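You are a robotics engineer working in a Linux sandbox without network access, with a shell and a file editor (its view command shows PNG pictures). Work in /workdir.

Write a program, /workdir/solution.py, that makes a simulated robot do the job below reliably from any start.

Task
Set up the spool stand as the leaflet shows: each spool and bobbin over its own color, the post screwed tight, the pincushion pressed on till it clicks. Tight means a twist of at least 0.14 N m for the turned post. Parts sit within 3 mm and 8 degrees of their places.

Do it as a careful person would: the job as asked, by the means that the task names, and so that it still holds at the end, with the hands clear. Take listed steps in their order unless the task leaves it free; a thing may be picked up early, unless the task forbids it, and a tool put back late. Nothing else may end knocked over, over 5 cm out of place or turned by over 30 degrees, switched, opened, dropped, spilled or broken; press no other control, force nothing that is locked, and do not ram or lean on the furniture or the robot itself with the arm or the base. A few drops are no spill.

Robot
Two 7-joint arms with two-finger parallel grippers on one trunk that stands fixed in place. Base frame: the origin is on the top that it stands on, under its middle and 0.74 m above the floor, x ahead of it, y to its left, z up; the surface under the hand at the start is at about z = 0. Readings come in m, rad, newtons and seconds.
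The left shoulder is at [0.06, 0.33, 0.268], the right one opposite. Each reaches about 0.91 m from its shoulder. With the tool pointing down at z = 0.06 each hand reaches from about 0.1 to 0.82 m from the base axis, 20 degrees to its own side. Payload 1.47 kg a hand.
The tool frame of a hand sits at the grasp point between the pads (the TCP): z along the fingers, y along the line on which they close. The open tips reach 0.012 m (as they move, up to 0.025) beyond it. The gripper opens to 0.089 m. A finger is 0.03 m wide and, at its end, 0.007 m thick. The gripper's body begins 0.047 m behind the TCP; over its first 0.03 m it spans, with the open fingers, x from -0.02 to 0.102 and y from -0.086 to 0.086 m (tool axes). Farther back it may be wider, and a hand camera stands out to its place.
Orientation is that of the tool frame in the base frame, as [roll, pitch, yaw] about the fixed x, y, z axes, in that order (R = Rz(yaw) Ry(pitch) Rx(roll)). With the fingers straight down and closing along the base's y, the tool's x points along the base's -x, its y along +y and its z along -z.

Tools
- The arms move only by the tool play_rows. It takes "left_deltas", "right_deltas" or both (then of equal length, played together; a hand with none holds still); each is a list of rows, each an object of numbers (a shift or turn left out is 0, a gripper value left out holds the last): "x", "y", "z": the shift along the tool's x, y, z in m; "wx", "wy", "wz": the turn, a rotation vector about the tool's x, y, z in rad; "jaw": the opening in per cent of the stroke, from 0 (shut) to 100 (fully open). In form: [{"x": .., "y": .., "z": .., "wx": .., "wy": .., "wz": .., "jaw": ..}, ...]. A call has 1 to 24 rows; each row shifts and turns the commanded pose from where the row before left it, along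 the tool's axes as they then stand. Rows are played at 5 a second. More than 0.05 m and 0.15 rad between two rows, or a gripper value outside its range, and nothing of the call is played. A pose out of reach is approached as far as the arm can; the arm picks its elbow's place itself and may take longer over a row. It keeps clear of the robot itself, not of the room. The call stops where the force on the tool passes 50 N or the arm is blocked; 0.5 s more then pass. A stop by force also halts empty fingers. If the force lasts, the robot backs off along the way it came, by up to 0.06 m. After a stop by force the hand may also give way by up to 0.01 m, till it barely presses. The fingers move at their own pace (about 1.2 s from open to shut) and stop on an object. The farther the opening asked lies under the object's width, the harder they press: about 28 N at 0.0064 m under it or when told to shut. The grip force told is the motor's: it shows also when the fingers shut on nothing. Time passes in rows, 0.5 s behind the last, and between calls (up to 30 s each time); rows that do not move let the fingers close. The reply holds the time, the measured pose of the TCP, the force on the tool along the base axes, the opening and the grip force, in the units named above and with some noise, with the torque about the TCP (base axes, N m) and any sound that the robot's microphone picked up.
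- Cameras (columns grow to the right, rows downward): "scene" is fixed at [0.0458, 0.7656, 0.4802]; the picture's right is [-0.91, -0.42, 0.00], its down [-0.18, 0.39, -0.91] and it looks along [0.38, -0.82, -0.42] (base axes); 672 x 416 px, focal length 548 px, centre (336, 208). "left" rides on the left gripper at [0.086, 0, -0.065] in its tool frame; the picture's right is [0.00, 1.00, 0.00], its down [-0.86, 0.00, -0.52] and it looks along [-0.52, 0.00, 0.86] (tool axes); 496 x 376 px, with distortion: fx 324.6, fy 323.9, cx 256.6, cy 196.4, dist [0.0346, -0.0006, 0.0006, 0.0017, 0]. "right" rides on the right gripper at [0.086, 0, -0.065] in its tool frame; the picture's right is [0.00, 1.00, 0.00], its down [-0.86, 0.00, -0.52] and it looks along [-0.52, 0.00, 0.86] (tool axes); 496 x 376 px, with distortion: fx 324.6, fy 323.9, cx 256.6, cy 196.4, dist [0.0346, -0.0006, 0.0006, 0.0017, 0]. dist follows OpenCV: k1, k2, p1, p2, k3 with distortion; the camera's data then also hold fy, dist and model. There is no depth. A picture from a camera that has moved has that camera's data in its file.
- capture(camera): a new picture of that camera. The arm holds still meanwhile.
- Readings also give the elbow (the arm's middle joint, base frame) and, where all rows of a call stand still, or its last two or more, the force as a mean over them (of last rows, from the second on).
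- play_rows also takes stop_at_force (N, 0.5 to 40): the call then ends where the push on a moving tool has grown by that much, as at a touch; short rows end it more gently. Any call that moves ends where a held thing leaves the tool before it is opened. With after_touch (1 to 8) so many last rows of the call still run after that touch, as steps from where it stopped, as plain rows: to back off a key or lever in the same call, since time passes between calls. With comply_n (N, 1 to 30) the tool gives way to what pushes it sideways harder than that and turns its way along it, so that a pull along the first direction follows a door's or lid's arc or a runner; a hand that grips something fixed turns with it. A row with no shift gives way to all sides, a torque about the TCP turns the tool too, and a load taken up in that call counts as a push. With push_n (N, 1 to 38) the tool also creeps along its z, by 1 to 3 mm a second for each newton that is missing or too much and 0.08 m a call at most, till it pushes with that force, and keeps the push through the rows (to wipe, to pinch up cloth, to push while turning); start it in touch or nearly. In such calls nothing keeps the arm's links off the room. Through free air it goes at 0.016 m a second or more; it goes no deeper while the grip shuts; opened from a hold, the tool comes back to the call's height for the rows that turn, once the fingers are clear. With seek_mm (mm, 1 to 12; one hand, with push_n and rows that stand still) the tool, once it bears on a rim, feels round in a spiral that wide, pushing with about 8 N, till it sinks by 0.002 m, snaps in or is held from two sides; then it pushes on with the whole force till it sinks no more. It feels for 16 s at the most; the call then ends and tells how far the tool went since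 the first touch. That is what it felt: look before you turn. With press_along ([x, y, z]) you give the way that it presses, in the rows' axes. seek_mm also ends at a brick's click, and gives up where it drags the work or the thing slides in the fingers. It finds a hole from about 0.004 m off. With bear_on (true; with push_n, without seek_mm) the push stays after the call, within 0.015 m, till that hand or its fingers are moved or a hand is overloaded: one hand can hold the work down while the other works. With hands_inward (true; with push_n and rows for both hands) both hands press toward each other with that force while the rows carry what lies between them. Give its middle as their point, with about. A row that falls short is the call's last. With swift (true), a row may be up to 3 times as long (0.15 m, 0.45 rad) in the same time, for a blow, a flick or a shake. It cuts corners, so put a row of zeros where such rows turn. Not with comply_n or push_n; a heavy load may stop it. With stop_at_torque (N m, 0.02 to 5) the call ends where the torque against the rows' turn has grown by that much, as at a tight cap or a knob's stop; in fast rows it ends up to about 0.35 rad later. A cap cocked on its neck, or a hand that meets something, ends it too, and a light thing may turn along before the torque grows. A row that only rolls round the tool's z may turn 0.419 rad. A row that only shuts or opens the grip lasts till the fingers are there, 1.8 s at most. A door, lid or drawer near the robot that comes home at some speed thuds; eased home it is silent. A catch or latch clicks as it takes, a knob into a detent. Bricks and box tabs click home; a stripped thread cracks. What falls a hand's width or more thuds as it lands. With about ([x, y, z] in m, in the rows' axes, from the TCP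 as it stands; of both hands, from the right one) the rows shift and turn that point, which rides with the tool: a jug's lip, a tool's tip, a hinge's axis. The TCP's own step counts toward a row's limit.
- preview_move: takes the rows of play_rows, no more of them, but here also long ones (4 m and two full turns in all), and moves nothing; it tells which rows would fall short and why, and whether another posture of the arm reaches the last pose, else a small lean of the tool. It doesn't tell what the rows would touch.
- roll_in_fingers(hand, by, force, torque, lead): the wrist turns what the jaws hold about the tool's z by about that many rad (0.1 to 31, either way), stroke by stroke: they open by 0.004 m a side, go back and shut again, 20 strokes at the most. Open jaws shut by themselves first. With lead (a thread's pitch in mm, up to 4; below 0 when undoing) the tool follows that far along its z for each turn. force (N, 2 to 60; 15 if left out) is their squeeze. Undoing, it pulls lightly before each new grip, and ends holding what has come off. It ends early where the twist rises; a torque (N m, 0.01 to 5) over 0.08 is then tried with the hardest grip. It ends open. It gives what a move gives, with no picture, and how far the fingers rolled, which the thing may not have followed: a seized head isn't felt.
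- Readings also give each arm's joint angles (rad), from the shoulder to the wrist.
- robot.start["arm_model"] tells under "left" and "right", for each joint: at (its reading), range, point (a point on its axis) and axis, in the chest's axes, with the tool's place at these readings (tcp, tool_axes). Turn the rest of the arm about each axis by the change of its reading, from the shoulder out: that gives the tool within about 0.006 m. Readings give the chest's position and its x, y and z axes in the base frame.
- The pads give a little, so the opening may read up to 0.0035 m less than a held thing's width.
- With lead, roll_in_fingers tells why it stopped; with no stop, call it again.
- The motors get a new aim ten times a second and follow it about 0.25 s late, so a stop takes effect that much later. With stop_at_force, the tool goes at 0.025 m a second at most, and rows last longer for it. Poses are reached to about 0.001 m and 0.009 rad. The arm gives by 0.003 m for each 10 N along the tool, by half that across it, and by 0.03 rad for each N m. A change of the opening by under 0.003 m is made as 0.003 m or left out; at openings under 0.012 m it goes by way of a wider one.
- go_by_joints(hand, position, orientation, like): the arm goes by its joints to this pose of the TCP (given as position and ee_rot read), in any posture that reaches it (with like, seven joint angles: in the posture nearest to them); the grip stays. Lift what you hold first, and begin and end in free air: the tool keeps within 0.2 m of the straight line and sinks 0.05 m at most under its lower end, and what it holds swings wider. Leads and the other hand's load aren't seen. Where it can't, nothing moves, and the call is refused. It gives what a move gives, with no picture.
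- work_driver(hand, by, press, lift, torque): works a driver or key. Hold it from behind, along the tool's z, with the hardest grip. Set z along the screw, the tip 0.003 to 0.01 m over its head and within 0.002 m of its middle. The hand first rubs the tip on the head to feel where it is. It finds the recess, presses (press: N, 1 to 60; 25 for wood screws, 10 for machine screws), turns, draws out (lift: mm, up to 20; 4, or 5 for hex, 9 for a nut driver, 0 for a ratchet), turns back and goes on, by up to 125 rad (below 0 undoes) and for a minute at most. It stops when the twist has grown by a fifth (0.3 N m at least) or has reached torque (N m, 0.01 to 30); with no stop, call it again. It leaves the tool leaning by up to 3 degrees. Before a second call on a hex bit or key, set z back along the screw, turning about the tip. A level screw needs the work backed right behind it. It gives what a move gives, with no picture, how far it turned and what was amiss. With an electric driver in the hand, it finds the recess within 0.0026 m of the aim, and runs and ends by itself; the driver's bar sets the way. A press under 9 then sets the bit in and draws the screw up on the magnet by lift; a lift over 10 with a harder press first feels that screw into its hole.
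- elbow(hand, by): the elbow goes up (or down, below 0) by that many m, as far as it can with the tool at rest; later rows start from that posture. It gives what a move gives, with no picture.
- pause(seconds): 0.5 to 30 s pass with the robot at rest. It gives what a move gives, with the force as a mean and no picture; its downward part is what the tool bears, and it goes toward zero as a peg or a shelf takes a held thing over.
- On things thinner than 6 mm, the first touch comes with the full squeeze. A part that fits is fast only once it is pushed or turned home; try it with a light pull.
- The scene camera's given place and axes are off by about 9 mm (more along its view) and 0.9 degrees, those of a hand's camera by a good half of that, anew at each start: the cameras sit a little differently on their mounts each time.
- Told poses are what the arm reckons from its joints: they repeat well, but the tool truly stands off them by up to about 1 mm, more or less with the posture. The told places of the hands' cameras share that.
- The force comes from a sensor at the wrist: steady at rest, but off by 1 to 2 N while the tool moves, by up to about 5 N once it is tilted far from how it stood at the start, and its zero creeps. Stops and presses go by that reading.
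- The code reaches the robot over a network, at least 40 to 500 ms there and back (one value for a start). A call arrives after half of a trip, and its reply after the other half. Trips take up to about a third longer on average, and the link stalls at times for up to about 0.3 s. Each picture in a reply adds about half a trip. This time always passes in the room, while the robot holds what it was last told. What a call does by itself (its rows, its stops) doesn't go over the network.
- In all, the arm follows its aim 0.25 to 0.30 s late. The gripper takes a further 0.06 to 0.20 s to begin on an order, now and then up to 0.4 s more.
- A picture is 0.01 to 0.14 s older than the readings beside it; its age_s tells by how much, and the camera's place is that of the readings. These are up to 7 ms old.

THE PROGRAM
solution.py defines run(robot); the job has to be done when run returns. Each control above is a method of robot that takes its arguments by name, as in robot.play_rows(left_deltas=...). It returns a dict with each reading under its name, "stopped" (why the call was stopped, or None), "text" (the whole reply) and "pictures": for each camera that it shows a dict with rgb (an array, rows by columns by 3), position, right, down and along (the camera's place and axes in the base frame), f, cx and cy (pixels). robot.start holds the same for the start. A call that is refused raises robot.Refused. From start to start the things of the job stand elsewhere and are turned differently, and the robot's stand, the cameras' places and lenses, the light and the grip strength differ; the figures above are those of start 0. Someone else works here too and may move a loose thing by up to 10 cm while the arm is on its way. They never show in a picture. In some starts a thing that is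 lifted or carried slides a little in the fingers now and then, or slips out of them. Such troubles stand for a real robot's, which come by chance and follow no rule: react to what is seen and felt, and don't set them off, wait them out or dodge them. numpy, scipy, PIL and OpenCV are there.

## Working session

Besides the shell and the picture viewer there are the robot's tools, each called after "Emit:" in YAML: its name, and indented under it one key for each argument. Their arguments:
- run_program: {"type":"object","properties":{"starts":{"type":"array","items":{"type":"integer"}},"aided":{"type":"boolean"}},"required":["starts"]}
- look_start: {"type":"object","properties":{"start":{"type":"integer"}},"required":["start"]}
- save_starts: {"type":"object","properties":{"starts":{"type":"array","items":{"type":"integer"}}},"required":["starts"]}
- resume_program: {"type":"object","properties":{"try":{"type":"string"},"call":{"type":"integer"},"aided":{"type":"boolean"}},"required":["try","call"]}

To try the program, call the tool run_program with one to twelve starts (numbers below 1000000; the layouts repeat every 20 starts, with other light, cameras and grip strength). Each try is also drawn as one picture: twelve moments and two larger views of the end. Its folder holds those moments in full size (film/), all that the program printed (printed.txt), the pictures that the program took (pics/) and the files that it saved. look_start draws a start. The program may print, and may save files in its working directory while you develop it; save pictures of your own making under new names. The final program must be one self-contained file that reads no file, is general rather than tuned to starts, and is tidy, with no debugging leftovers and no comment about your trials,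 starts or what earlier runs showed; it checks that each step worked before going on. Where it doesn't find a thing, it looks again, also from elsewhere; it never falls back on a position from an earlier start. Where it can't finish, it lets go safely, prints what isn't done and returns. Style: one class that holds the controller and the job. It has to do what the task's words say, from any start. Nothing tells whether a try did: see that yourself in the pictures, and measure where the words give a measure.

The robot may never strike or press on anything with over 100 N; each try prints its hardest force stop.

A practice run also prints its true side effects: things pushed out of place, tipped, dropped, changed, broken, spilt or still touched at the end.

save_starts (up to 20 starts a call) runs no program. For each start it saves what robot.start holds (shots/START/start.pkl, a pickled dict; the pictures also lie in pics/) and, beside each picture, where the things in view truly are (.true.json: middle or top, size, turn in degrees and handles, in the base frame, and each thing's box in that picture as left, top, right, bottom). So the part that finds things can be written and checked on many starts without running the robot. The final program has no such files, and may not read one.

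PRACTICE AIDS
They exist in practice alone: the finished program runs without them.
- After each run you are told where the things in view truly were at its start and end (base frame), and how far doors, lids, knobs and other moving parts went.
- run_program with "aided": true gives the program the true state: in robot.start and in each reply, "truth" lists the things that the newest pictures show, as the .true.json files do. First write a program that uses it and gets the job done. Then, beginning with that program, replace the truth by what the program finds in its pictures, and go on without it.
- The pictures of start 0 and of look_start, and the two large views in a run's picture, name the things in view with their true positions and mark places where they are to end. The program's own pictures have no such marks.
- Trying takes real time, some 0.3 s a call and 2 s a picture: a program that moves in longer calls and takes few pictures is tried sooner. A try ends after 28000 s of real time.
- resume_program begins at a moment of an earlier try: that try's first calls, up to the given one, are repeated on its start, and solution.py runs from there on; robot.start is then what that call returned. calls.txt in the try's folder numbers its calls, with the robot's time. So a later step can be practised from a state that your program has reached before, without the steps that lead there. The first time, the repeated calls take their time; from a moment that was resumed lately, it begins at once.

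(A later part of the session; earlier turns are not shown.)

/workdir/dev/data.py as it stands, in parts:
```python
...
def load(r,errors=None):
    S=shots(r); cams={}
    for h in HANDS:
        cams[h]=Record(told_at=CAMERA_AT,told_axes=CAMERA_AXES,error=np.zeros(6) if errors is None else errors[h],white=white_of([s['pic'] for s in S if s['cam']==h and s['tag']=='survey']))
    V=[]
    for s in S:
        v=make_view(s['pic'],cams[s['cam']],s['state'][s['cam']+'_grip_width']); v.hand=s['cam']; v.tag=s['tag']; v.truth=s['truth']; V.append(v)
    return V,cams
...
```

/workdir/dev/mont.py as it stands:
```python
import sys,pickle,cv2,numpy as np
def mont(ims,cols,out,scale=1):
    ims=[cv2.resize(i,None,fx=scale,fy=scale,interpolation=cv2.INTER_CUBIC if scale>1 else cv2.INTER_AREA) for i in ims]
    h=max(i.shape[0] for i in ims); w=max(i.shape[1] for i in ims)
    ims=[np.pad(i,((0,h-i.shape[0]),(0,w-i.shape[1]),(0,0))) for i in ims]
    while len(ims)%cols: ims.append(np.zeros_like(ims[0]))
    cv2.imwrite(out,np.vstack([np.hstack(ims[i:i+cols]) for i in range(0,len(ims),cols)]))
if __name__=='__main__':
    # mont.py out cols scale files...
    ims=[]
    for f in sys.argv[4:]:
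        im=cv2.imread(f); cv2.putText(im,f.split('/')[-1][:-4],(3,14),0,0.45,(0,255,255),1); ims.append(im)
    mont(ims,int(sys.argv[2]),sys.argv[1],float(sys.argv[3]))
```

```bash
cd /workdir && sed -n 1,340p src/4_job.py
```

```text
class SpoolStand:
    """The controller of the two arms, what it knows of the table, and the job."""

    def __init__(self, robot):
        self.robot, self.state = robot, robot.start
        self.troubles = (RuntimeError, robot.Refused)
        self.arms = {hand: make_arm(robot.start, hand) for hand in HANDS}
        self.aims = {hand: self.pose(hand) for hand in HANDS}
        self.cameras = {hand: make_camera(robot.start["pictures"][hand], *self.pose(hand)) for hand in HANDS}
        self.parked = set()
        self.base, self.leaflet, self.boards, self.load = None, None, [], None
        kinds = [("post", "brown"), *product(("spool", "bobbin"), COLOURS), ("cushion", "red")]
        self.parts = [Record(kind=kind, colour=colour, at=None, axis=UP, last_seen=None, done=False,
                             name={"post": "post", "cushion": "pincushion"}.get(kind, f"{colour} {kind}"))
                      for kind, colour in kinds]

    # ---- The job

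    def run(self):
        try:
            self.survey()
            for part in self.parts:
                below = self.part_below(part)
                if below is None or below.done:
                    self.install(part)
            self.inspect()
        except self.troubles as trouble:
            print(f"Stopping: {trouble}")
        self.withdraw()
        undone = [part.name for part in self.parts if not part.done]
        print(f"Not done: {', '.join(undone)}." if undone else "The spool stand is set up.")

    def part_below(self, part):
        name = {"bobbin": f"{part.colour} spool", "cushion": "post"}.get(part.kind)
        return next((other for other in self.parts if other.name == name), None)

    def install(self, part):
        """Bring one part to its seat, turning it upright on the way and starting anew after a mishap."""
        for _ in range(9):
            try:
                self.move_once(part)
            except self.troubles as trouble:
                print(f"The {part.name}: {trouble}")
                self.recover()
            if part.done:
                print(f"The {part.name} is in place.")
                return

    def move_once(self, part):
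        """Pick a part up and bring it as near to its end as one grasp can."""
        views, hand = self.locate(part)
        if self.is_seated(part) and part.kind in ("spool", "bobbin"):
            part.done = True
            return
        plan = self.plan(hand, part, self.aims_for(hand, part))
        if plan is None:
            other = self.other(hand)
            if self.plan(other, part, self.aims_for(other, part)):
                views, hand = self.locate(part, other)
                plan = self.plan(hand, part, self.aims_for(hand, part))
        if plan is None:
            part = self.neighbour(part)
            views, hand = self.locate(part)
            plan = self.plan(hand, part, self.rests_for(hand, part))
        if plan is None:
            raise RuntimeError("no free grasp was found")
        self.pick(hand, part, plan.grasp, views)
        if plan.placing.goal.on_stand:
            self.mount(hand, part, plan.placing)
        else:
            self.set_down(hand, part, plan.placing)

    def neighbour(self, part):
        """The loose part that most likely blocks the way to this one."""
        gaps = [(distance(part_solid(part, 0.0), surface(other)).min(), k) for k, other in enumerate(self.parts)
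                if other is not part and other.at is not None and not other.done]
        if not gaps or min(gaps)[0] > 0.04:
            raise RuntimeError("no free grasp was found")
        return self.parts[min(gaps)[1]]

    def pick(self, hand, part, grasp, views):
        """Hover over a part, make sure that it is still there, grip it and lift it."""
        self.travel(hand, grasp.at + HOVER * UP, grasp.axes, grasp.joints, grasp.opening)
        view = self.look(hand)
        self.review([view], part)
        views = self.only(part, views + [view])
        fit = settle(part, views, fit_outline(part, views, part, resting(part, self.highest_at(part.at))),
                     self.highest_at(part.at))
        if not self.shows(part, views[-1]) or np.linalg.norm(fit.at - part.at) > 0.004:
            raise RuntimeError("it has been moved")
        part.at, part.axis = fit.at, fit.axis * np.sign(fit.axis @ part.axis)
        at, axes = tool_poses(grasp.hold.at, grasp.hold.axis, part.at, grasp.side * part.axis, grasp.axes[:, 1])
        if column_room(hand_balls(grasp.opening), at[None], axes[None], HOVER, self.solids(hand, part))[0] < -0.002:
            raise RuntimeError("something is in the way of the fingers")
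        self.glide(hand, at + (HOVER - 0.01) * UP, axes)
        if self.descend(hand, at, 4.0) > 0.0025:
            raise RuntimeError("the fingers met something")
        self.set_jaws(hand, 0.0)
        now, axes = self.pose(hand)
        self.load = Record(hand=hand, part=part, at=(part.at - now) @ axes * [1, 0, 1], axis=grasp.hold.axis)
        part.last_seen, part.at = part.at, None
        self.check_grip()
        self.glide(hand, self.aims[hand][0] + HOVER * UP)

    def set_down(self, hand, part, placing):
        """Lower the held part onto a free spot till it touches, and let go."""
        self.travel(hand, placing.at + (placing.goal.rise - placing.drop) * UP, placing.axes, placing.joints)
        self.check_hold(self.look(hand))
        at, axes = self.line_up(hand, part, placing.goal.at, placing)
        if self.descend(hand, at - 0.003 * UP * (placing.drop == 0), 2.5) > 0.009:
            raise RuntimeError("the spot to set it down on isn't free")
        self.release(hand)

    def mount(self, hand, part, placing):
        """Bring the held part over its pin, the stud or the tenon, put it on, and check it."""
        self.travel(hand, placing.at + (placing.goal.rise - placing.drop) * UP, placing.axes, placing.joints)
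        for _ in range(3):
            view = self.look(hand)
            self.check_hold(view)
            if not self.check_base(view):
                self.find_base(hand)
                placing = best_placing(self.arms[hand], part, self.load, [self.seat_goal(part)], self.solids(hand))
                if placing is None:
                    break
                self.travel(hand, placing.at + (placing.goal.rise - placing.drop) * UP, placing.axes, placing.joints)
                continue
            at, axes = self.line_up(hand, part, self.seat(part), placing)
            if self.thread_on(hand, part, at, placing.drop):
                if part.kind == "post":
                    self.screw_tight(hand, part, at)
                if part.kind == "cushion":
                    self.press_on(hand, part, at)
                self.release(hand)
                return self.confirm(hand, part)
            self.glide(hand, at + (placing.goal.rise - placing.drop) * UP, axes)
        raise RuntimeError("it didn't go on")

    def line_up(self, hand, part, goal, placing):
        """Hover so that the part, as it now sits in the fingers, is straight over a goal. Gives the end pose."""
        at, axes = tool_poses(self.load.at, self.load.axis, goal + placing.drop * UP, placing.way, placing.axes[:, 1])
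        balls = hand_balls(self.opening(hand) + 0.006)
        for extra in [drop for drop in KINDS[part.kind].drops if drop + placing.drop <= KINDS[part.kind].drops[-1]]:
            if column_room(balls, at[None] + extra * UP, axes[None], placing.goal.rise, self.solids(hand))[0] > -0.002:
                placing.drop += extra
                self.glide(hand, at + (placing.goal.rise - placing.drop + extra) * UP, axes)
                return at + extra * UP, axes
        raise RuntimeError("it has slid too far in the fingers")

    def thread_on(self, hand, part, at, drop):
        """Lower the held part over its pin, feeling for the hole if it lands on the tip. Tells whether it went on."""
        engaged = {"post": 0.007, "cushion": 0.004}.get(part.kind, 0.003)
        end = at - 0.0015 * UP * (drop == 0)
        self.descend(hand, end, 3.0)
        for _ in range(2):
            if self.pose(hand)[0][2] - at[2] < engaged:
                return True
            down = -self.aims[hand][1][2]
            self.play(hand, [{}] * 3, push_n=5, seek_mm=5, press_along=down.tolist())
            if self.pose(hand)[0][2] - at[2] > engaged:
                self.descend(hand, np.append(self.aims[hand][0][:2], end[2]), 4.0)
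        return self.pose(hand)[0][2] - at[2] < engaged

    def screw_tight(self, hand, part, at):
        """Turn the post down its thread till the twist has risen, and try that twist by a last small turn."""
        now, axes = self.pose(hand)
        middle = now + axes @ self.load.at
        if abs(self.load.at[0]) > 0.001 or angle_between(axes[:, 2], -UP) > 0.025:
            self.set_jaws(hand, 2 * KINDS["post"].radius + 0.008)
            self.glide(hand, np.append(middle[:2], now[2]), pointing_down(np.arctan2(axes[1, 0], axes[0, 0])))
        self.load, part.at, part.axis = None, self.seat(part), UP
        for _ in range(4):
            self.act(hand, self.robot.roll_in_fingers(hand=hand, by=25, force=20, torque=TRIED_TWIST, lead=1.0))
            if "twist" in (self.state["stopped"] or "") and self.holds_twist(hand):
                return
        raise RuntimeError("it didn't get tight")

    def holds_twist(self, hand):
        """Whether the post stands up to more than the twist that counts as tight."""
        self.set_jaws(hand, 0.0)
        before = self.twist(hand)
        for _ in range(12):
            at, axes = self.aims[hand]
            self.glide(hand, at, axes @ turn(0.05 * UP))
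            twist = self.twist(hand) - before
            if twist > TIGHT_TWIST + 0.03:
                break
        self.set_jaws(hand, 2 * KINDS["post"].radius + 0.012)
        return twist > TIGHT_TWIST + 0.01

    def twist(self, hand):
        self.state = self.robot.pause(seconds=1.0)
        return self.state[f"{hand}_torque"][2]

    def press_on(self, hand, part, at):
        """Press the pincushion straight down till it clicks."""
        for push in (24, 32, 38):
            self.play(hand, [{}] * 8, push_n=push, press_along=(-self.aims[hand][1][2]).tolist())
            if any(sound in self.state["text"] for sound in ("snap", "click")):
                return
        raise RuntimeError("it didn't click")

    def release(self, hand):
        """Open the jaws as far as there is room, and lift the hand off."""
        at, axes = self.pose(hand)
        if self.load:
            part, width = self.load.part, self.opening(hand)
            things = self.solids(hand)
            wide = next((width + spare for spare in (0.024, 0.014)
                         if column_room(hand_balls(width + spare), at[None] + 0.002 * UP, axes[None], HOVER, things)[0] > 0),
                        width + 0.008)
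            part.at, part.axis, self.load = at + axes @ self.load.at, axes @ self.load.axis, None
            self.set_jaws(hand, wide)
        self.glide(hand, self.aims[hand][0] + 0.015 * UP, step=0.005)
        self.glide(hand, self.aims[hand][0] + (HOVER - 0.015) * UP)

    def confirm(self, hand, part):
        """See whether a part sits on its seat, from where the hand is and, in doubt, from two more sides."""
        views = [self.look(hand)]
        for _ in range(3):
            if self.sits(part, views):
                part.at, part.axis, part.done = self.seat(part), UP, True
                return
            views.append(self.look_at(hand, self.seat(part), [view.yaw for view in views], elevation=0.85))
        raise RuntimeError("it isn't on its seat")

    def sits(self, part, views):
        seat = Record(at=self.seat(part), axis=UP)
        fit = fit_outline(part, self.only(part, views), seat,
                          lambda at, axis: np.append((at - seat.at)[:2] / 0.0005, axis[:2] / 0.01))
        return fit.merit > 0.35 and fit.share > 0 and np.linalg.norm(fit.at - seat.at) < 0.003

    def inspect(self):
        """Look the whole stand over from three sides."""
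        hand, views = self.nearer_hand(self.base.at), []
        for _ in range(3):
            views.append(self.look_at(hand, self.base.at + 0.07 * UP, [view.yaw for view in views], 0.26, 0.8))
            self.check_base(views[-1])
        for part in self.parts:
            part.done = part.done and self.sits(part, views)

    def recover(self):
        """After a mishap: put down what is still held, and get the working hand up and open."""
        if self.load:
            hand, part = self.load.hand, self.load.part
            try:
                self.glide(hand, self.aims[hand][0] + 0.03 * UP)
                placings = (best_placing(self.arms[hand], part, self.load, goals, self.solids(hand))
                            for goals in self.rests_for(hand, part))
                placing = next((placing for placing in placings if placing), None)
                if placing is None:
                    raise RuntimeError("there is no good way to put it down")
                self.set_down(hand, part, placing)
            except self.troubles as trouble:
                print(f"The {part.name}: {trouble}")
                if self.load:
                    self.descend(hand, self.aims[hand][0] * [1, 1, 0], 3.0)
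                    self.release(hand)

    def withdraw(self):
        """Let go of everything and bring both hands clear of the work."""
        for step in (self.recover, *(lambda hand=hand: self.park(hand) for hand in HANDS)):
            try:
                step()
            except self.troubles as trouble:
                print(f"While withdrawing: {trouble}")

    # ---- Planning

    def seat(self, part):
        on_pin = part.kind in ("spool", "bobbin")
        foot = pad_places(self.base)[COLOURS.index(part.colour)] - PAD_TOP * UP if on_pin else self.base.at
        return foot + KINDS[part.kind].seat * UP

    def is_seated(self, part):
        upright = abs(part.axis[2]) if KINDS[part.kind].reversible else part.axis[2]
        return np.linalg.norm(part.at - self.seat(part)) < 0.003 and upright > 0.99

    def seat_goal(self, part):
        shape = KINDS[part.kind]
        tip = {"post": STUD_TOP, "cushion": KINDS["post"].seat + KINDS["post"].half}.get(part.kind, PIN_TOP)
        return Record(at=self.seat(part), tilt=0.0, rise=tip + 0.02 - (shape.seat - shape.half), cost=0.0, on_stand=True)

    def aims_for(self, hand, part):
        """Lists of goals for a part, in the order to try them: its seat, then a rest on the way there."""
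        yield [self.seat_goal(part)]
        yield from self.rests_for(hand, part)

    def rests_for(self, hand, part):
        """Lists of free spots for a part: to stand on upright, then to lie on."""
        for tilt in np.radians((0, 77, 95) if part.kind == "cushion" else (0, 90)):
            way = np.array([np.sin(tilt), 0.0, np.cos(tilt)])
            foot = max(KINDS[part.kind].radius, KINDS[part.kind].half) if tilt else KINDS[part.kind].r[2] + 0.003
            yield [Record(at=spot + hang(part.kind, way) * UP, tilt=tilt, rise=0.05, cost=0.0, on_stand=False)
                   for spot in self.free_spots(hand, part, foot)]

    def free_spots(self, hand, part, foot):
        """A few level spots with room all round, near the part and the base."""
        spots = grid_points(np.arange(0.2, 0.5, 0.012), np.arange(-0.42, 0.42, 0.012), (0.0,))
        level = np.ones(len(spots), bool)
        for board in self.boards:
            off_edge = distance(solid(board.at, (*np.divide(board.size, 2), 1.0), turn(board.yaw * UP)), spots)
            level &= np.abs(off_edge) > foot + 0.008
            spots[off_edge < 0, 2] = BOARD_TOP
        loose = [thing for thing in self.solids(hand, part) if thing.margin > FLOOR_ROOM]
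        room = np.min([distance(thing, spots + 0.025 * UP) for thing in loose]
                      + [np.linalg.norm(spots - self.base.at, axis=1) - BASE_RADIUS], axis=0) - foot
        from_shoulder = np.linalg.norm((spots - self.arms[hand].points[0])[:, :2], axis=1)
        here = part.last_seen if part.at is None else part.at
        cost = (np.linalg.norm(spots - here, axis=1) + 0.5 * np.linalg.norm(spots - self.base.at, axis=1)
                + 5 * np.maximum(0.06 - room, 0) + 4 * np.maximum(0.3 - from_shoulder, 0)
                + 2 * np.maximum(0.13 - distance(self.leaflet_solid(), spots), 0))
        cost[~level | (room < 0.025)] = np.inf
        chosen = []
        while len(chosen) < 4 and np.isfinite(cost.min()):
            chosen.append(spots[cost.argmin()])
            cost[np.linalg.norm(spots - chosen[-1], axis=1) < 0.06] = np.inf
        return chosen

    def plan(self, hand, part, goal_lists):
        """The best grasp and placing for the first of these lists of goals that can be reached, or None."""
        arm, things = self.arms[hand], self.solids(hand, part)
        for goals, spare in ((goals, spare) for goals in goal_lists for spare in (0.013, 0.007) if goals):
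            straight = goals[0].on_stand and part.kind in ("post", "cushion")
            if straight and part.axis[2] < 0.98:
                continue
            best, placings = None, {}
            for grasp in grasp_options(arm, part, rate_holds(part, goals[0].tilt, straight), spare, things):
                key = (*grasp.hold.at, *grasp.hold.axis)
                if key not in placings:
                    if len(placings) >= (6 if best else 25):
                        continue
                    placings[key] = best_placing(arm, part, grasp.hold, goals, things)
                if placings[key] and (best is None or grasp.cost + placings[key].cost < best.cost):
                    best = Record(grasp=grasp, placing=placings[key], cost=grasp.cost + placings[key].cost)
            if best:
                return best
        return None

    def leaflet_solid(self):
        axes = leaflet_axes(self.leaflet)
```

```bash
cd /workdir && sed -n 340,661p src/4_job.py
```

```text
        axes = leaflet_axes(self.leaflet)
        half = np.array([0.1, LEAFLET_WIDTH / 2, LEAFLET_LENGTH / 2])
        return solid(self.leaflet.at + axes @ (half * [1, 0, 1]), half, axes, 0.008)

    def solids(self, hand, but=None):
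        """All that this hand has to keep clear of. What isn't known yet is taken to fill the table."""
        other = self.other(hand)
        things = [solid((0, 0, -1), (2, 2, 1), margin=FLOOR_ROOM), *ROOM_AND_MAST,
                  *arm_solids(self.arms[other], self.joints(other))]
        if self.base is None or self.leaflet is None:
            return things + [solid((0.5, 0, 0), (0.35, 0.6, 0.13), margin=FLOOR_ROOM)]
        things.append(self.leaflet_solid())
        things += [solid(board.at, (*np.divide(board.size, 2) + 0.001, BOARD_TOP), turn(board.yaw * UP), FLOOR_ROOM)
                   for board in self.boards]
        things.append(solid(self.base.at, (BASE_RADIUS + 0.001, PAD_TOP), margin=FLOOR_ROOM))
        things.append(solid(self.base.at, (0.003, STUD_TOP), margin=0.002))
        things += [solid(pad * [1, 1, 0], (0.0022, PIN_TOP), margin=0.003) for pad in pad_places(self.base)]
        return things + [part_solid(part, FLOOR_ROOM if part.done and part.kind == "spool" else 0.002)
                         for part in self.parts if part is not but and part.at is not None]

    def highest_at(self, place):
        """How high the underside of a loose part may lie at this place."""
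        return PAD_TOP if np.linalg.norm((place - self.base.at)[:2]) < BASE_RADIUS + 0.01 else BOARD_TOP

    def nearer_hand(self, place):
        return "left" if place[1] > self.base.at[1] else "right"

    @staticmethod
    def other(hand):
        return HANDS[1 - HANDS.index(hand)]

    # ---- Seeing

    def survey(self):
        """Look the table over with both hands, calibrate their cameras on the base, and find all things."""
        views = {}
        for hand, side in zip(HANDS, (1, -1)):
            self.park(self.other(hand))
            pictures = []
            for x, y, yaw, elevation in ((0.28, 0.16, 90, 60), (0.39, 0.14, 180, 56), (0.29, 0.33, 270, 62)):
                yaws = side * np.radians(yaw + np.array([0, -15, 15, -30, 30, -50, 50]))
                self.go_to_view(hand, np.array([x, side * y - 0.03, 0]), 0.41, yaws, np.full(7, np.radians(elevation)),
                                np.arange(7.0))
                pictures.append(self.robot.capture(camera=hand)["pictures"][hand])
            self.cameras[hand].white = white_of(pictures)
            views[hand] = [make_view(picture, self.cameras[hand], self.opening(hand)) for picture in pictures]
        everything = views["left"] + views["right"]
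        self.boards, self.leaflet = find_furniture(everything)
        self.base = self.likeliest_base(everything)
        if self.base is None:
            self.find_base("right")
        for hand in reversed(HANDS):
            self.calibrate(hand, views[hand])
        self.boards, self.leaflet = find_furniture(everything)
        for part in sorted(self.parts, key=lambda part: -KINDS[part.kind].radius * KINDS[part.kind].half):
            self.search(part, everything)

    def likeliest_base(self, views):
        seen = [base for base in (spot_base(without(view, [leaflet_face(self.leaflet)])) for view in views) if base]
        return max(seen, key=lambda base: sum(np.linalg.norm(base.at - other.at) < 0.03 for other in seen), default=None)

    def find_base(self, hand):
        """Look for the base from farther off: round its last place, then across the table."""
        places = [np.array([0.32, y, 0.0]) for y in (-0.05, 0.15, -0.25)]
        for place in ([] if self.base is None else [self.base.at] * 2) + places:
            view = self.look_at(hand, place, [], 0.36, 1.3)
            seen = self.likeliest_base([without(view, self.held_outline())])
            if seen:
                return self.put_base(seen)
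        raise RuntimeError("the base wasn't found")

    def put_base(self, base):
        self.base = base
        for part in self.parts:
            if part.done:
                part.at = self.seat(part)

    def check_base(self, view):
        """Update the base's place from a view. Tells False if the view shows that it is no longer there."""
        hidden = [surface(part) for part in self.parts if part.at is not None] + self.held_outline()
        fit = fit_base(without(view, hidden), self.base)
        if fit.seen > 0.2 and fit.matched > 0.55:
            self.put_base(fit)
        return fit.seen < 0.2 or fit.matched > 0.35

    def calibrate(self, hand, far_views):
        """Find how this hand's camera truly sits, from views of the base all over its picture."""
        camera, views = self.cameras[hand], []
        shots = ((0.2, 1.1, (0.06, -0.02)), (0.22, 0.8, (-0.07, -0.02)), (0.17, 1.4, (0, -0.01)),
                 (0.24, 1.0, (0.09, -0.05)), (0.2, 1.2, (-0.06, -0.02)))
        for _ in range(2):
            for reach, elevation, aside in shots:
                views.append(self.look_at(hand, self.base.at + PAD_TOP * UP, [view.yaw for view in views[-4:]],
                                          reach, elevation, aside))
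                self.base = self.likeliest_base(views[-1:]) or self.base
            self.base, good = calibrate(far_views + views, camera)
            for view in far_views + views:
                place_view(view, camera)
            if good:
                return
        raise RuntimeError(f"the {hand} camera couldn't be calibrated")

    def held_outline(self):
        if not self.load:
            return []
        at, axes = self.pose(self.load.hand)
        return [surface(self.load.part, at + axes @ self.load.at, axes @ self.load.axis)]

    def only(self, part, views):
        """These views with all else hidden that could be taken for this part or could cover it."""
        hidden = [surface(other) for other in self.parts if other is not part and other.at is not None]
        hidden += [leaflet_face(self.leaflet)] + self.held_outline()
        if part.colour in COLOURS:
            hidden.append(pad_rims(self.base, 0.001)[COLOURS.index(part.colour)])
        if part.at is None:
            return [without(view, hidden) for view in views]
        return [without(view, [points for points in hidden if in_front(points, part, view)]) for view in views]

    def search(self, part, views):
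        """Look for a part anywhere in these views."""
        part.at = None
        fit = search_part(part, self.only(part, views), self.highest_at)
        if fit and fit.merit > 0.4:
            part.at, part.axis, part.last_seen = fit.at, fit.axis, fit.at

    def shows(self, part, view):
        """Whether a view agrees with where a part is thought to be."""
        shown, due = likeness(part, [view], part.at[None], part.axis[None])
        return shown[0] > -0.3 * due[0] or due[0] < 0.5 * KINDS[part.kind].half * KINDS[part.kind].radius

    def review(self, views, but):
        """Notice in these views whether any other loose part has been moved, and where to."""
        for part in self.parts:
            if part is not but and not part.done and part.at is not None:
                if not all(self.shows(part, view) for view in self.only(part, views)):
                    self.search(part, views)

    def locate(self, part, hand=None):
        """Measure a part closely from two sides, searching the table if it isn't where it was."""
        sweep = sorted(grid_points((0.15, 0.33, 0.5), (-0.42, -0.15, 0.12, 0.38), (0.0,)),
                       key=lambda place: np.linalg.norm(place - (self.base.at if part.last_seen is None else part.last_seen)))
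        sweep = ([] if part.last_seen is None else [part.last_seen * [1, 1, 0]]) + sweep
        while part.at is not None or sweep:
            for _ in range(2):
                if part.at is not None:
                    using = hand or self.nearer_hand(part.at)
                    views = self.measure(using, part)
                    if views:
                        return views, using
            part.at = None
            if sweep:
                place, views = sweep.pop(0), []
                for _ in range(2):
                    views.append(self.look_at(self.nearer_hand(place), place, [view.yaw for view in views], 0.34, 1.0))
                self.review(views, part)
                self.search(part, views)
        raise RuntimeError("it wasn't found")

    def measure(self, hand, part):
        """Take close views of a part and fit its pose to them. Gives the views, or None if it isn't there."""
        views = []
        for count in (2, 3):
            while len(views) < count:
                views.append(self.look_at(hand, part.at, [view.yaw for view in views], part=part))
            self.review(views, part)
            fit = measure_part(part, self.only(part, views), part.at, self.highest_at(part.at))
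            if fit.merit > 0.45 and fit.share > 0.1 and np.sum((fit.seen > 0.4) & (fit.matched > 0.35)) >= 2:
                part.at, part.axis, part.last_seen = fit.at, fit.axis, fit.at
                return views
            if fit.share < 0.1:
                break
        self.search(part, views[-2:])
        return None

    def check_hold(self, view):
        """See where the held part now sits between the pads."""
        fit = fit_held(self.load.part, view, self.load)
        if fit.merit > 0.35:
            self.load.at, self.load.axis = fit.at, fit.axis

    def look(self, hand):
        picture = self.robot.capture(camera=hand)["pictures"][hand]
        view = make_view(picture, self.cameras[hand], self.opening(hand))
        view.yaw = np.arctan2(-view.axes[1, 2], -view.axes[0, 2])
        return view

    def look_at(self, hand, target, used_yaws, reach=0.19, elevation=0.95, aside=(0, 0), part=None):
        """Take a view of a place from a side that is easy to reach and unlike those used before."""
        yaws, elevations = grid_points(np.arange(24) * np.pi / 12, elevation + np.array([0, 0.2, 0.45]), (0,)).T[:2]
        cost = 3 * (elevations - elevation)
        for used in used_yaws:
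            cost += 3 * np.maximum(1.6 - np.abs(np.angle(np.exp(1j * (yaws - used)))), 0) ** 2
        if part:
            ways = np.cos(elevations)[:, None] * heading(yaws) + np.sin(elevations)[:, None] * UP
            sight = np.pad(target + ways[:, None] * np.arange(0.02, 0.15, 0.01)[:, None], ((0, 0), (0, 0), (0, 1)))
            others = [part_solid(other, 0.0) for other in self.parts if other is not part and other.at is not None]
            cost += 150 * (0.03 - clearance(others, sight))
        self.go_to_view(hand, target, reach, yaws, elevations, cost, aside)
        return self.look(hand)

    def go_to_view(self, hand, target, reach, yaws, elevations, cost, aside=(0, 0)):
        self.park(self.other(hand))
        for farther in (0.0, 0.05, 0.11):
            places, axes = viewpoints(self.cameras[hand], target, reach + farther, yaws, elevations, aside)
            if self.go_to_best(hand, places, axes, cost):
                return
        raise RuntimeError("no place to look from can be reached")

    # ---- Moving

    def pose(self, hand):
        return (np.array(self.state[f"{hand}_position"]),
                Rotation.from_euler("xyz", self.state[f"{hand}_ee_rot"]).as_matrix())

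    def joints(self, hand):
        return np.array(self.state[f"{hand}_joint angles"])

    def opening(self, hand):
        return self.state[f"{hand}_grip_width"]

    def balls(self, hand, opening=None):
        """The hand and what it holds, at the present opening and at the given one."""
        balls = [hand_balls(width) for width in {self.opening(hand), opening} - {None}]
        if self.load and self.load.hand == hand:
            balls.append(held_balls(self.load.part, self.load))
        return np.vstack(balls)

    def travel_solids(self, hand):
        """The solids, and a slab as high as a loose part, wherever one may have been put."""
        return self.solids(hand) + [solid((0, 0, 0), (2, 2, 0.055))]

    def park(self, hand):
        if hand not in self.parked:
            yaws = np.arange(12) * np.pi / 6
            places = np.tile([0.29, 0.43 if hand == "left" else -0.47, 0.3], (len(yaws), 1))
            if not self.go_to_best(hand, places, np.array([pointing_down(yaw) for yaw in yaws]), 0 * yaws):
                raise RuntimeError(f"the {hand} arm can't be put out of the way")
            self.parked.add(hand)

    def go_to_best(self, hand, places, axes, cost):
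        """Go, with open jaws unless they hold something, to the best of these poses. Tells whether one would do."""
        opening = None if self.load and self.load.hand == hand else STROKE
        joints, effort = postures(self.arms[hand], places, axes, self.balls(hand, opening), self.travel_solids(hand),
                                  TRAVEL_ROOM)
        cost = cost + effort + 0.15 * np.abs(joints - self.joints(hand)).max(axis=1)
        if np.isfinite(cost.min()):
            self.travel(hand, places[cost.argmin()], axes[cost.argmin()], joints[cost.argmin()], opening)
        return np.isfinite(cost.min())

    def travel(self, hand, at, axes, joints, opening=None):
        """Go to a pose in this posture: up, across by the joints, and down again as far as needed."""
        arm = self.arms[hand]
        self.parked.discard(hand)
        lift, way = find_way(arm, self.joints(hand), joints, self.balls(hand, opening), self.travel_solids(hand))
        if lift:
            self.glide(hand, self.aims[hand][0] + lift * UP)
        if opening and abs(opening - self.opening(hand)) > 0.002:
            self.set_jaws(hand, opening)
        for posture, place, frame in zip(way, *forward(arm, np.array(way))[:2]):
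            self.act(hand, self.robot.go_by_joints(hand=hand, position=place.tolist(), like=posture.tolist(),
                                                   orientation=Rotation.from_matrix(frame).as_euler("xyz").tolist()))
            if self.state["stopped"]:
                raise RuntimeError(f"the arm was stopped on its way: {self.state['stopped']}")
            self.aims[hand] = place, frame
        if np.linalg.norm(self.aims[hand][0] - at) > 0.002:
            self.glide(hand, at, axes)

    def glide(self, hand, at, axes=None, step=0.02, **options):
        """Move the tool in a straight line."""
        start, start_axes = self.aims[hand]
        axes = start_axes if axes is None else axes
        twist = Rotation.from_matrix(start_axes.T @ axes).as_rotvec()
        count = int(max(1, np.ceil(np.linalg.norm(at - start) / step), np.ceil(np.linalg.norm(twist) / 0.08)))
        rows = [dict(zip(("x", "y", "z", "wx", "wy", "wz"),
                         (np.append((at - start) @ start_axes @ turn(twist * k / count), twist) / count).tolist()))
                for k in range(count)]
        for first in range(0, count, 24):
            self.play(hand, rows[first:first + 24], **options)
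            if self.state["stopped"]:
                if not options:
                    raise RuntimeError(f"the arm was stopped: {self.state['stopped']}")
                return
        self.aims[hand] = at, axes
        if np.linalg.norm(self.pose(hand)[0] - at) > 0.006:
            self.aims[hand] = self.pose(hand)
            raise RuntimeError("the arm fell short")

    def descend(self, hand, at, force):
        """Go gently to a place below, till something is touched. Gives the height that is left."""
        axes = self.aims[hand][1]
        for _ in range(3):
            before = self.pose(hand)[0][2]
            self.glide(hand, at, axes, step=0.005, stop_at_force=force)
            left = self.pose(hand)[0][2] - at[2]
            if not self.state["stopped"] or left < 0.005 or before - self.pose(hand)[0][2] < 0.003:
                break
        return left

    def set_jaws(self, hand, opening):
        aim = self.aims[hand]
        self.play(hand, [{"jaw": float(np.clip(100 * opening / STROKE, 0, 100))}])
        self.aims[hand] = self.aims[hand] if self.state["stopped"] else aim

    def play(self, hand, rows, **options):
        self.act(hand, self.robot.play_rows(**{f"{hand}_deltas": rows}, **options))

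    def act(self, hand, reply):
        """Take in the reply to a move, and make sure that what was held is still there."""
        self.state = reply
        self.aims[hand] = self.pose(hand)
        if self.load:
            self.check_grip()

    def check_grip(self):
        part = self.load.part
        if not 0.55 < self.opening(self.load.hand) / (2 * KINDS[part.kind].radius) < 1.12:
            part.last_seen, self.load = self.pose(self.load.hand)[0] * [1, 1, 0], None
            raise RuntimeError("it isn't between the fingers")


def run(robot):
    SpoolStand(robot).run()
```

```bash
cd /workdir && cat dev/data.py
```

```text
import pickle,glob,sys,os,time
sys.path.insert(0,'dev')
from mont import mont
for f in sorted(glob.glob('src/*.py')): exec(compile(open(f).read(),f,'exec'))
RUNS=sorted(glob.glob('runs/009_*')+glob.glob('runs/010_*'))
def shots(r): return pickle.load(open(r+'/shots.pkl','rb'))
def meta(r): return pickle.load(open(r+'/meta.pkl','rb'))
def truth(layout):
    import json
    T={}
    for c in ('scene','left','right'):
        for t in json.load(open(f'shots/{layout}/pics/000_{c}.true.json'))['things']: T[t['name']]=t
    return T
np.set_printoptions(suppress=True,linewidth=170)
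CAMERA_AT = np.array([0.0858, 0.0, -0.0651])
CAMERA_AXES = Rotation.from_matrix(np.array([[0.0, -0.8563, -0.5165], [1.0, 0.0, 0.0], [0.0, -0.5165, 0.8563]])).as_matrix()
def load(r,errors=None):
    S=shots(r); cams={}
    for h in HANDS:
        cams[h]=Record(told_at=CAMERA_AT,told_axes=CAMERA_AXES,error=np.zeros(6) if errors is None else errors[h],white=white_of([s['pic'] for s in S if s['cam']==h and s['tag']=='survey']))
    V=[]
    for s in S:
        v=make_view(s['pic'],cams[s['cam']],s['state'][s['cam']+'_grip_width']); v.hand=s['cam']; v.tag=s['tag']; v.truth=s['truth']; V.append(v)
    return V,cams
PAL=dict(red=(0,0,255),yellow=(0,255,255),blue=(255,80,0),green=(0,200,0),brown=(200,0,200),wood=(90,130,160),white=(255,255,255),black=(60,60,60))
def paint(v):
    im=sum(v.shade[k][...,None]*np.array(c) for k,c in PAL.items())
    return np.clip(im*(0.4+0.6*v.clear[...,None]),0,255).astype(np.uint8)
def bgr(v,g=0.75): return (255*np.clip(v.rgb[:,:,::-1]/255,0,1)**g).astype(np.uint8).copy()
def mkpart(n):
    k='post' if 'post' in n else 'cushion' if 'tomato' in n else 'bobbin' if 'bobbin' in n else 'spool'
    return Record(name=n,kind=k,colour={'post':'brown','cushion':'red'}.get(k,n.split()[0]))
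PARTS=['tomato pincushion','turned post']+[c+' quilting spool' for c in COLOURS]+[c+' bobbin' for c in COLOURS]
def overlay(v,kind,at,axis,half=0.04,size=240,guess=None):
    c=project(v,at); R=half*v.lens[0,0]/((at-v.at)@v.axes[:,2]); k=size/2/R
    M=np.array([[k,0,size/2-k*c[0]],[0,k,size/2-k*c[1]]]); im=cv2.warpAffine(bgr(v,0.6),M,(size,size),flags=cv2.INTER_CUBIC)
    hid=cv2.warpAffine(v.clear,M,(size,size)); im=(im*(0.6+0.4*hid[...,None])).astype(np.uint8)
    for (a,b,col) in ([(guess.at,guess.axis,(255,0,255))] if guess else [])+[(at,axis,(0,255,0))]:
        p,_=contour(kind,v,a,b)
        for u in project(v,a+p@frame_about(b).T): cv2.circle(im,tuple(np.round(M[:,:2]@u+M[:,2]).astype(int).tolist()),0,col,-1)
    return im
```

```bash
cd /workdir && head -30 v/truth.txt && python - <<'E'
import json,pickle
t=json.load(open('shots/0/pics/000_scene.true.json'))
for x in t['things']: print(x)
s=pickle.load(open('shots/0/start.pkl','rb')); print(s.keys()); print(s['arm_model']['left'])
E
cat dev/t6.py | head -40; cat runs/009_*22*/calls.txt | head
```

```text
== 0 [0.3832, 0.3042, 0.289] [0.4561, -0.0786, 0.2727] [0.0458 0.7656 0.4802]
   spool stand base       0.361 -0.016 0.041 | 0.142 0.142 0.081 | -109 0
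   red quilting spool     0.215 0.131 0.015 | 0.03 0.03 0.042 | 87 90
   red bobbin             0.416 0.281 0.011 | 0.02 0.02 0.012 | -82 36
   yellow quilting spool  0.335 0.244 0.029 | 0.03 0.03 0.042 | 100 0
   yellow bobbin          0.256 0.289 0.014 | 0.02 0.02 0.012 | 84 0
   blue quilting spool    0.44 0.216 0.015 | 0.03 0.03 0.042 | 95 90
   blue bobbin            0.244 0.199 0.011 | 0.02 0.02 0.012 | 105 35
   turned post            0.374 -0.225 0.02 | 0.028 0.027 0.099 | 114 94
   tomato pincushion      0.288 -0.229 0.032 | 0.052 0.052 0.048 | -105 0
   spool stand leaflet    0.602 0.014 0.133 | 0.42 0.193 0.265 | -96 0
   quilting thread board  0.33 0.21 0.004 | 0.22 0.16 0.008 | -90 0
   pincushion board       0.32 -0.218 0.004 | 0.16 0.16 0.008 | -84 0
== 1 [0.3502, 0.1756, 0.3294] [0.4314, -0.168, 0.2679] [-0.0801 -0.1607  0.9907]
   spool stand base       0.29 -0.11 0.041 | 0.142 0.142 0.081 | -90 0
   red quilting spool     0.17 0.03 0.015 | 0.03 0.03 0.042 | -88 90
   red bobbin             0.213 0.13 0.014 | 0.02 0.02 0.012 | -38 0
   yellow quilting spool  0.302 0.135 0.029 | 0.03 0.03 0.042 | 131 0
   yellow bobbin          0.228 0.068 0.014 | 0.02 0.02 0.012 | -112 0
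   blue quilting spool    0.256 0.011 0.029 | 0.03 0.03 0.042 | 119 0
   blue bobbin            0.356 0.234 0.01 | 0.02 0.02 0.012 | -23 90
   turned post            0.343 -0.248 0.021 | 0.028 0.027 0.099 | 7 90
   tomato pincushion      0.252 -0.238 0.032 | 0.052 0.052 0.048 | -174 0
   spool stand leaflet    0.532 -0.237 0.133 | 0.42 0.193 0.265 | -93 0
   pincushion board       0.289 -0.301 0.004 | 0.16 0.16 0.008 | -89 0
   quilting thread board  0.28 0.11 0.004 | 0.22 0.16 0.008 | -90 0
== 2 [0.403, 0.228, 0.3352] [0.3671, -0.1364, 0.3408] [ 0.2336 -0.9075  0.3355]
   spool stand base       0.323 -0.076 0.041 | 0.142 0.142 0.081 | -83 0
   red quilting spool     0.318 0.132 0.029 | 0.03 0.03 0.042 | -51 0
   red bobbin             0.319 0.277 0.01 | 0.02 0.02 0.012 | -38 32
{'name': 'spool stand base', 'centre': [0.361, -0.016, 0.041], 'size': [0.142, 0.142, 0.081], 'yaw': -109.0, 'tilt': 0, 'foot_top_z': [0.0, 0.081], 'box': [316, 188, 397, 256]}
{'name': 'red quilting spool', 'centre': [0.215, 0.131, 0.015], 'size': [0.03, 0.03, 0.042], 'yaw': 87.0, 'tilt': 90, 'foot_top_z': [-0.004, 0.033], 'box': [392, 280, 427, 308]}
{'name': 'red bobbin', 'centre': [0.416, 0.281, 0.011], 'size': [0.02, 0.02, 0.012], 'yaw': -82.0, 'tilt': 36, 'foot_top_z': [-0.001, 0.022], 'box': [225, 310, 242, 326]}
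{'name': 'yellow quilting spool', 'centre': [0.335, 0.244, 0.029], 'size': [0.03, 0.03, 0.042], 'yaw': 100.0, 'tilt': 0, 'foot_top_z': [0.008, 0.05], 'box': [287, 287, 311, 326]}
{'name': 'yellow bobbin', 'centre': [0.256, 0.289, 0.014], 'size': [0.02, 0.02, 0.012], 'yaw': 84.0, 'tilt': 0, 'foot_top_z': [0.008, 0.02], 'box': [330, 344, 346, 362]}
{'name': 'blue quilting spool', 'centre': [0.44, 0.216, 0.015], 'size': [0.03, 0.03, 0.042], 'yaw': 95.0, 'tilt': 90, 'foot_top_z': [-0.003, 0.034], 'box': [227, 273, 263, 299]}
{'name': 'blue bobbin', 'centre': [0.244, 0.199, 0.011], 'size': [0.02, 0.02, 0.012], 'yaw': 105.0, 'tilt': 35, 'foot_top_z': [-0.002, 0.023], 'box': [365, 309, 382, 326]}
{'name': 'turned post', 'centre': [0.374, -0.225, 0.02], 'size': [0.028, 0.027, 0.099], 'yaw': 114.0, 'tilt': 94, 'foot_top_z': [0.001, 0.039], 'box': [366, 175, 414, 190]}
{'name': 'tomato pincushion', 'centre': [0.288, -0.229, 0.032], 'size': [0.052, 0.052, 0.048], 'yaw': -105.0, 'tilt': 0, 'foot_top_z': [0.008, 0.056], 'box': [418, 170, 445, 198]}
{'name': 'spool stand leaflet', 'centre': [0.602, 0.014, 0.133], 'size': [0.42, 0.193, 0.265], 'yaw': -96.0, 'tilt': 0, 'foot_top_z': [0.0, 0.265], 'box': [92, 54, 333, 286]}
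{'name': 'quilting thread board', 'centre': [0.33, 0.21, 0.004], 'size': [0.22, 0.16, 0.008], 'yaw': -90.0, 'tilt': 0, 'foot_top_z': [0.0, 0.008], 'box': [226, 260, 391, 376]}
{'name': 'pincushion board', 'centre': [0.32, -0.218, 0.004], 'size': [0.16, 0.16, 0.008], 'yaw': -84.0, 'tilt': 0, 'foot_top_z': [0.0, 0.008], 'box': [367, 176, 457, 219]}
dict_keys(['stopped', 'text', 'time', 'left_position', 'left_ee_rot', 'left_contact_force', 'left_torque', 'left_grip_width', 'left_gripper_force', 'left_joint angles', 'left_elbow', 'right_position', 'right_ee_rot', 'right_contact_force', 'right_torque', 'right_grip_width', 'right_gripper_force', 'right_joint angles', 'right_elbow', 'chest position', 'chest axes', 'pictures', 'arm_model'])
{'at': [1.08664, -0.77964, -0.73094, 2.3246, -0.49148, 1.4666, -2.56755], 'range': [[-3.05433, 3.05433], [-2.02458, 2.05949], [-3.05433, 3.05433], [-0.05236, 3.15905], [-3.05433, 3.05433], [-1.65806, 3.10669], [-3.05433, 3.05433]], 'point': [[0.06, 0.33, 0.0], [0.06, 0.33, 0.0], [-0.0359, 0.5123, 0.2084], [0.0081, 0.504, 0.2359], [0.3198, 0.3455, 0.2679], [0.3198, 0.3455, 0.2679], [0.3835, 0.3042, 0.1708]], 'axis': [[0.0, 0.0, -1.0], [0.8851, 0.4654, 0.0], [0.3272, -0.6223, -0.7111], [0.4381, 0.7667, -0.4693], [-0.8344, 0.541, 0.105], [0.544, 0.8391, -0.0001], [0.0008, -0.0004, 1.0]], 'slides': [False, False, False, False, False, False, False], 'tcp': [0.3834, 0.3043, 0.021], 'tool_axes': [[-1.0, 0.0013, 0.0008], [0.0013, 1.0, 0.0004], [-0.0008, 0.0004, -1.0]]}
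exec(open('dev/data.py').read())
ERR=pickle.load(open('v/err.pkl','rb')); ims={}; avg={}; E={}
for r in RUNS:
    V,c=load(r,ERR[r]); T=meta(r)['T']
    b=calibrate([v for v in V if v.hand=='left' and v.tag=='cal'],c['left'])[0]; off={'left':(b.at-T['spool stand base']['centre'])*[1,1,0],'right':0}
    for n in PARTS:
        vs=[v for v in V if v.tag==n]
        if len(vs)<2: continue
        p=mkpart(n); tr=vs[-1].truth[n]; t=time.time()
        f=measure_part(p,vs,np.array(tr['centre'])+[0.003,-0.003,0])
        tilt=lambda a: np.degrees(np.arccos(abs(a[2]) if KINDS[p.kind].reversible else a[2]))
        e=(f.at-tr['centre'])*1e3; te=tilt(f.axis)-tr['tilt']; E.setdefault(p.kind,[]).append([*e,te,f.share,f.matched.min(),e@f.axis])
        if np.abs(e).max()>1.9 or abs(te)>3.5 or f.matched.min()<0.45: print(r[-2:],n[:12].ljust(12),'tilt',tr['tilt'],'| f',np.round(e,1),'%.1f %.2f'%(tilt(f.axis),f.share),np.round(f.matched,2),'%.1f'%(time.time()-t))
        ims.setdefault(p.kind,[]).extend(overlay(v,p.kind,f.at,f.axis,1.5*max(KINDS[p.kind].half,KINDS[p.kind].radius)*(0.8 if p.kind=='post' else 1.1)) for v in vs)
        for v in vs:
            way=unit(v.at-f.at)
            if abs(way@f.axis)<{'post':0.3,'cushion':0.5}.get(p.kind,0.35):
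                side=unit(np.cross(way,f.axis)); H=KINDS[p.kind].half+0.006; R=KINDS[p.kind].radius+0.005
                Z,X=np.meshgrid(np.arange(-H,H,0.0001),np.arange(-R,R,0.0001)); im=sample(v.contrast,project(v,f.at+Z[...,None]*f.axis+X[...,None]*side))
                im=cv2.GaussianBlur(im,(0,0),2); g=np.sqrt((cv2.Sobel(im,-1,1,0)**2+cv2.Sobel(im,-1,0,1)**2).sum(-1)); g/=np.quantile(g,0.98); avg.setdefault(p.kind,[]).append(np.minimum(g,1.2))
for k in ims: mont(ims[k][:42],7,'v/k_%s.png'%k,1); print(k,'mean',np.round(np.mean(E[k],0),2),'sd',np.round(np.std(E[k],0),2),'min',np.round(np.min(E[k],0)[4:],2))
out=[]
for k in avg:
    g=np.mean(avg[k],0); g=(g+g[::-1])/2; im=cv2.cvtColor((np.clip(g/g.max(),0,1)*255).astype(np.uint8),cv2.COLOR_GRAY2BGR); H=KINDS[k].half+0.006; R=KINDS[k].radius+0.005
    P=np.c_[(KINDS[k].z+H)*1e4,(R-KINDS[k].r)*1e4].round().astype(np.int32); cv2.polylines(im,[P],False,(0,255,0),1)
    for z in np.arange(-50,51,5):
        for r_ in range(0,31,5): cv2.circle(im,(int(round(z*10+H*1e4)),int(round(R*1e4+r_*10))),2 if z%10==0 else 1,(0,0,255),-1)
    out.append(im); print(k,len(avg[k]))
mont(out,2,'v/a.png',0.9)cat: 'runs/009_*22*/calls.txt': No such file or directory
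```

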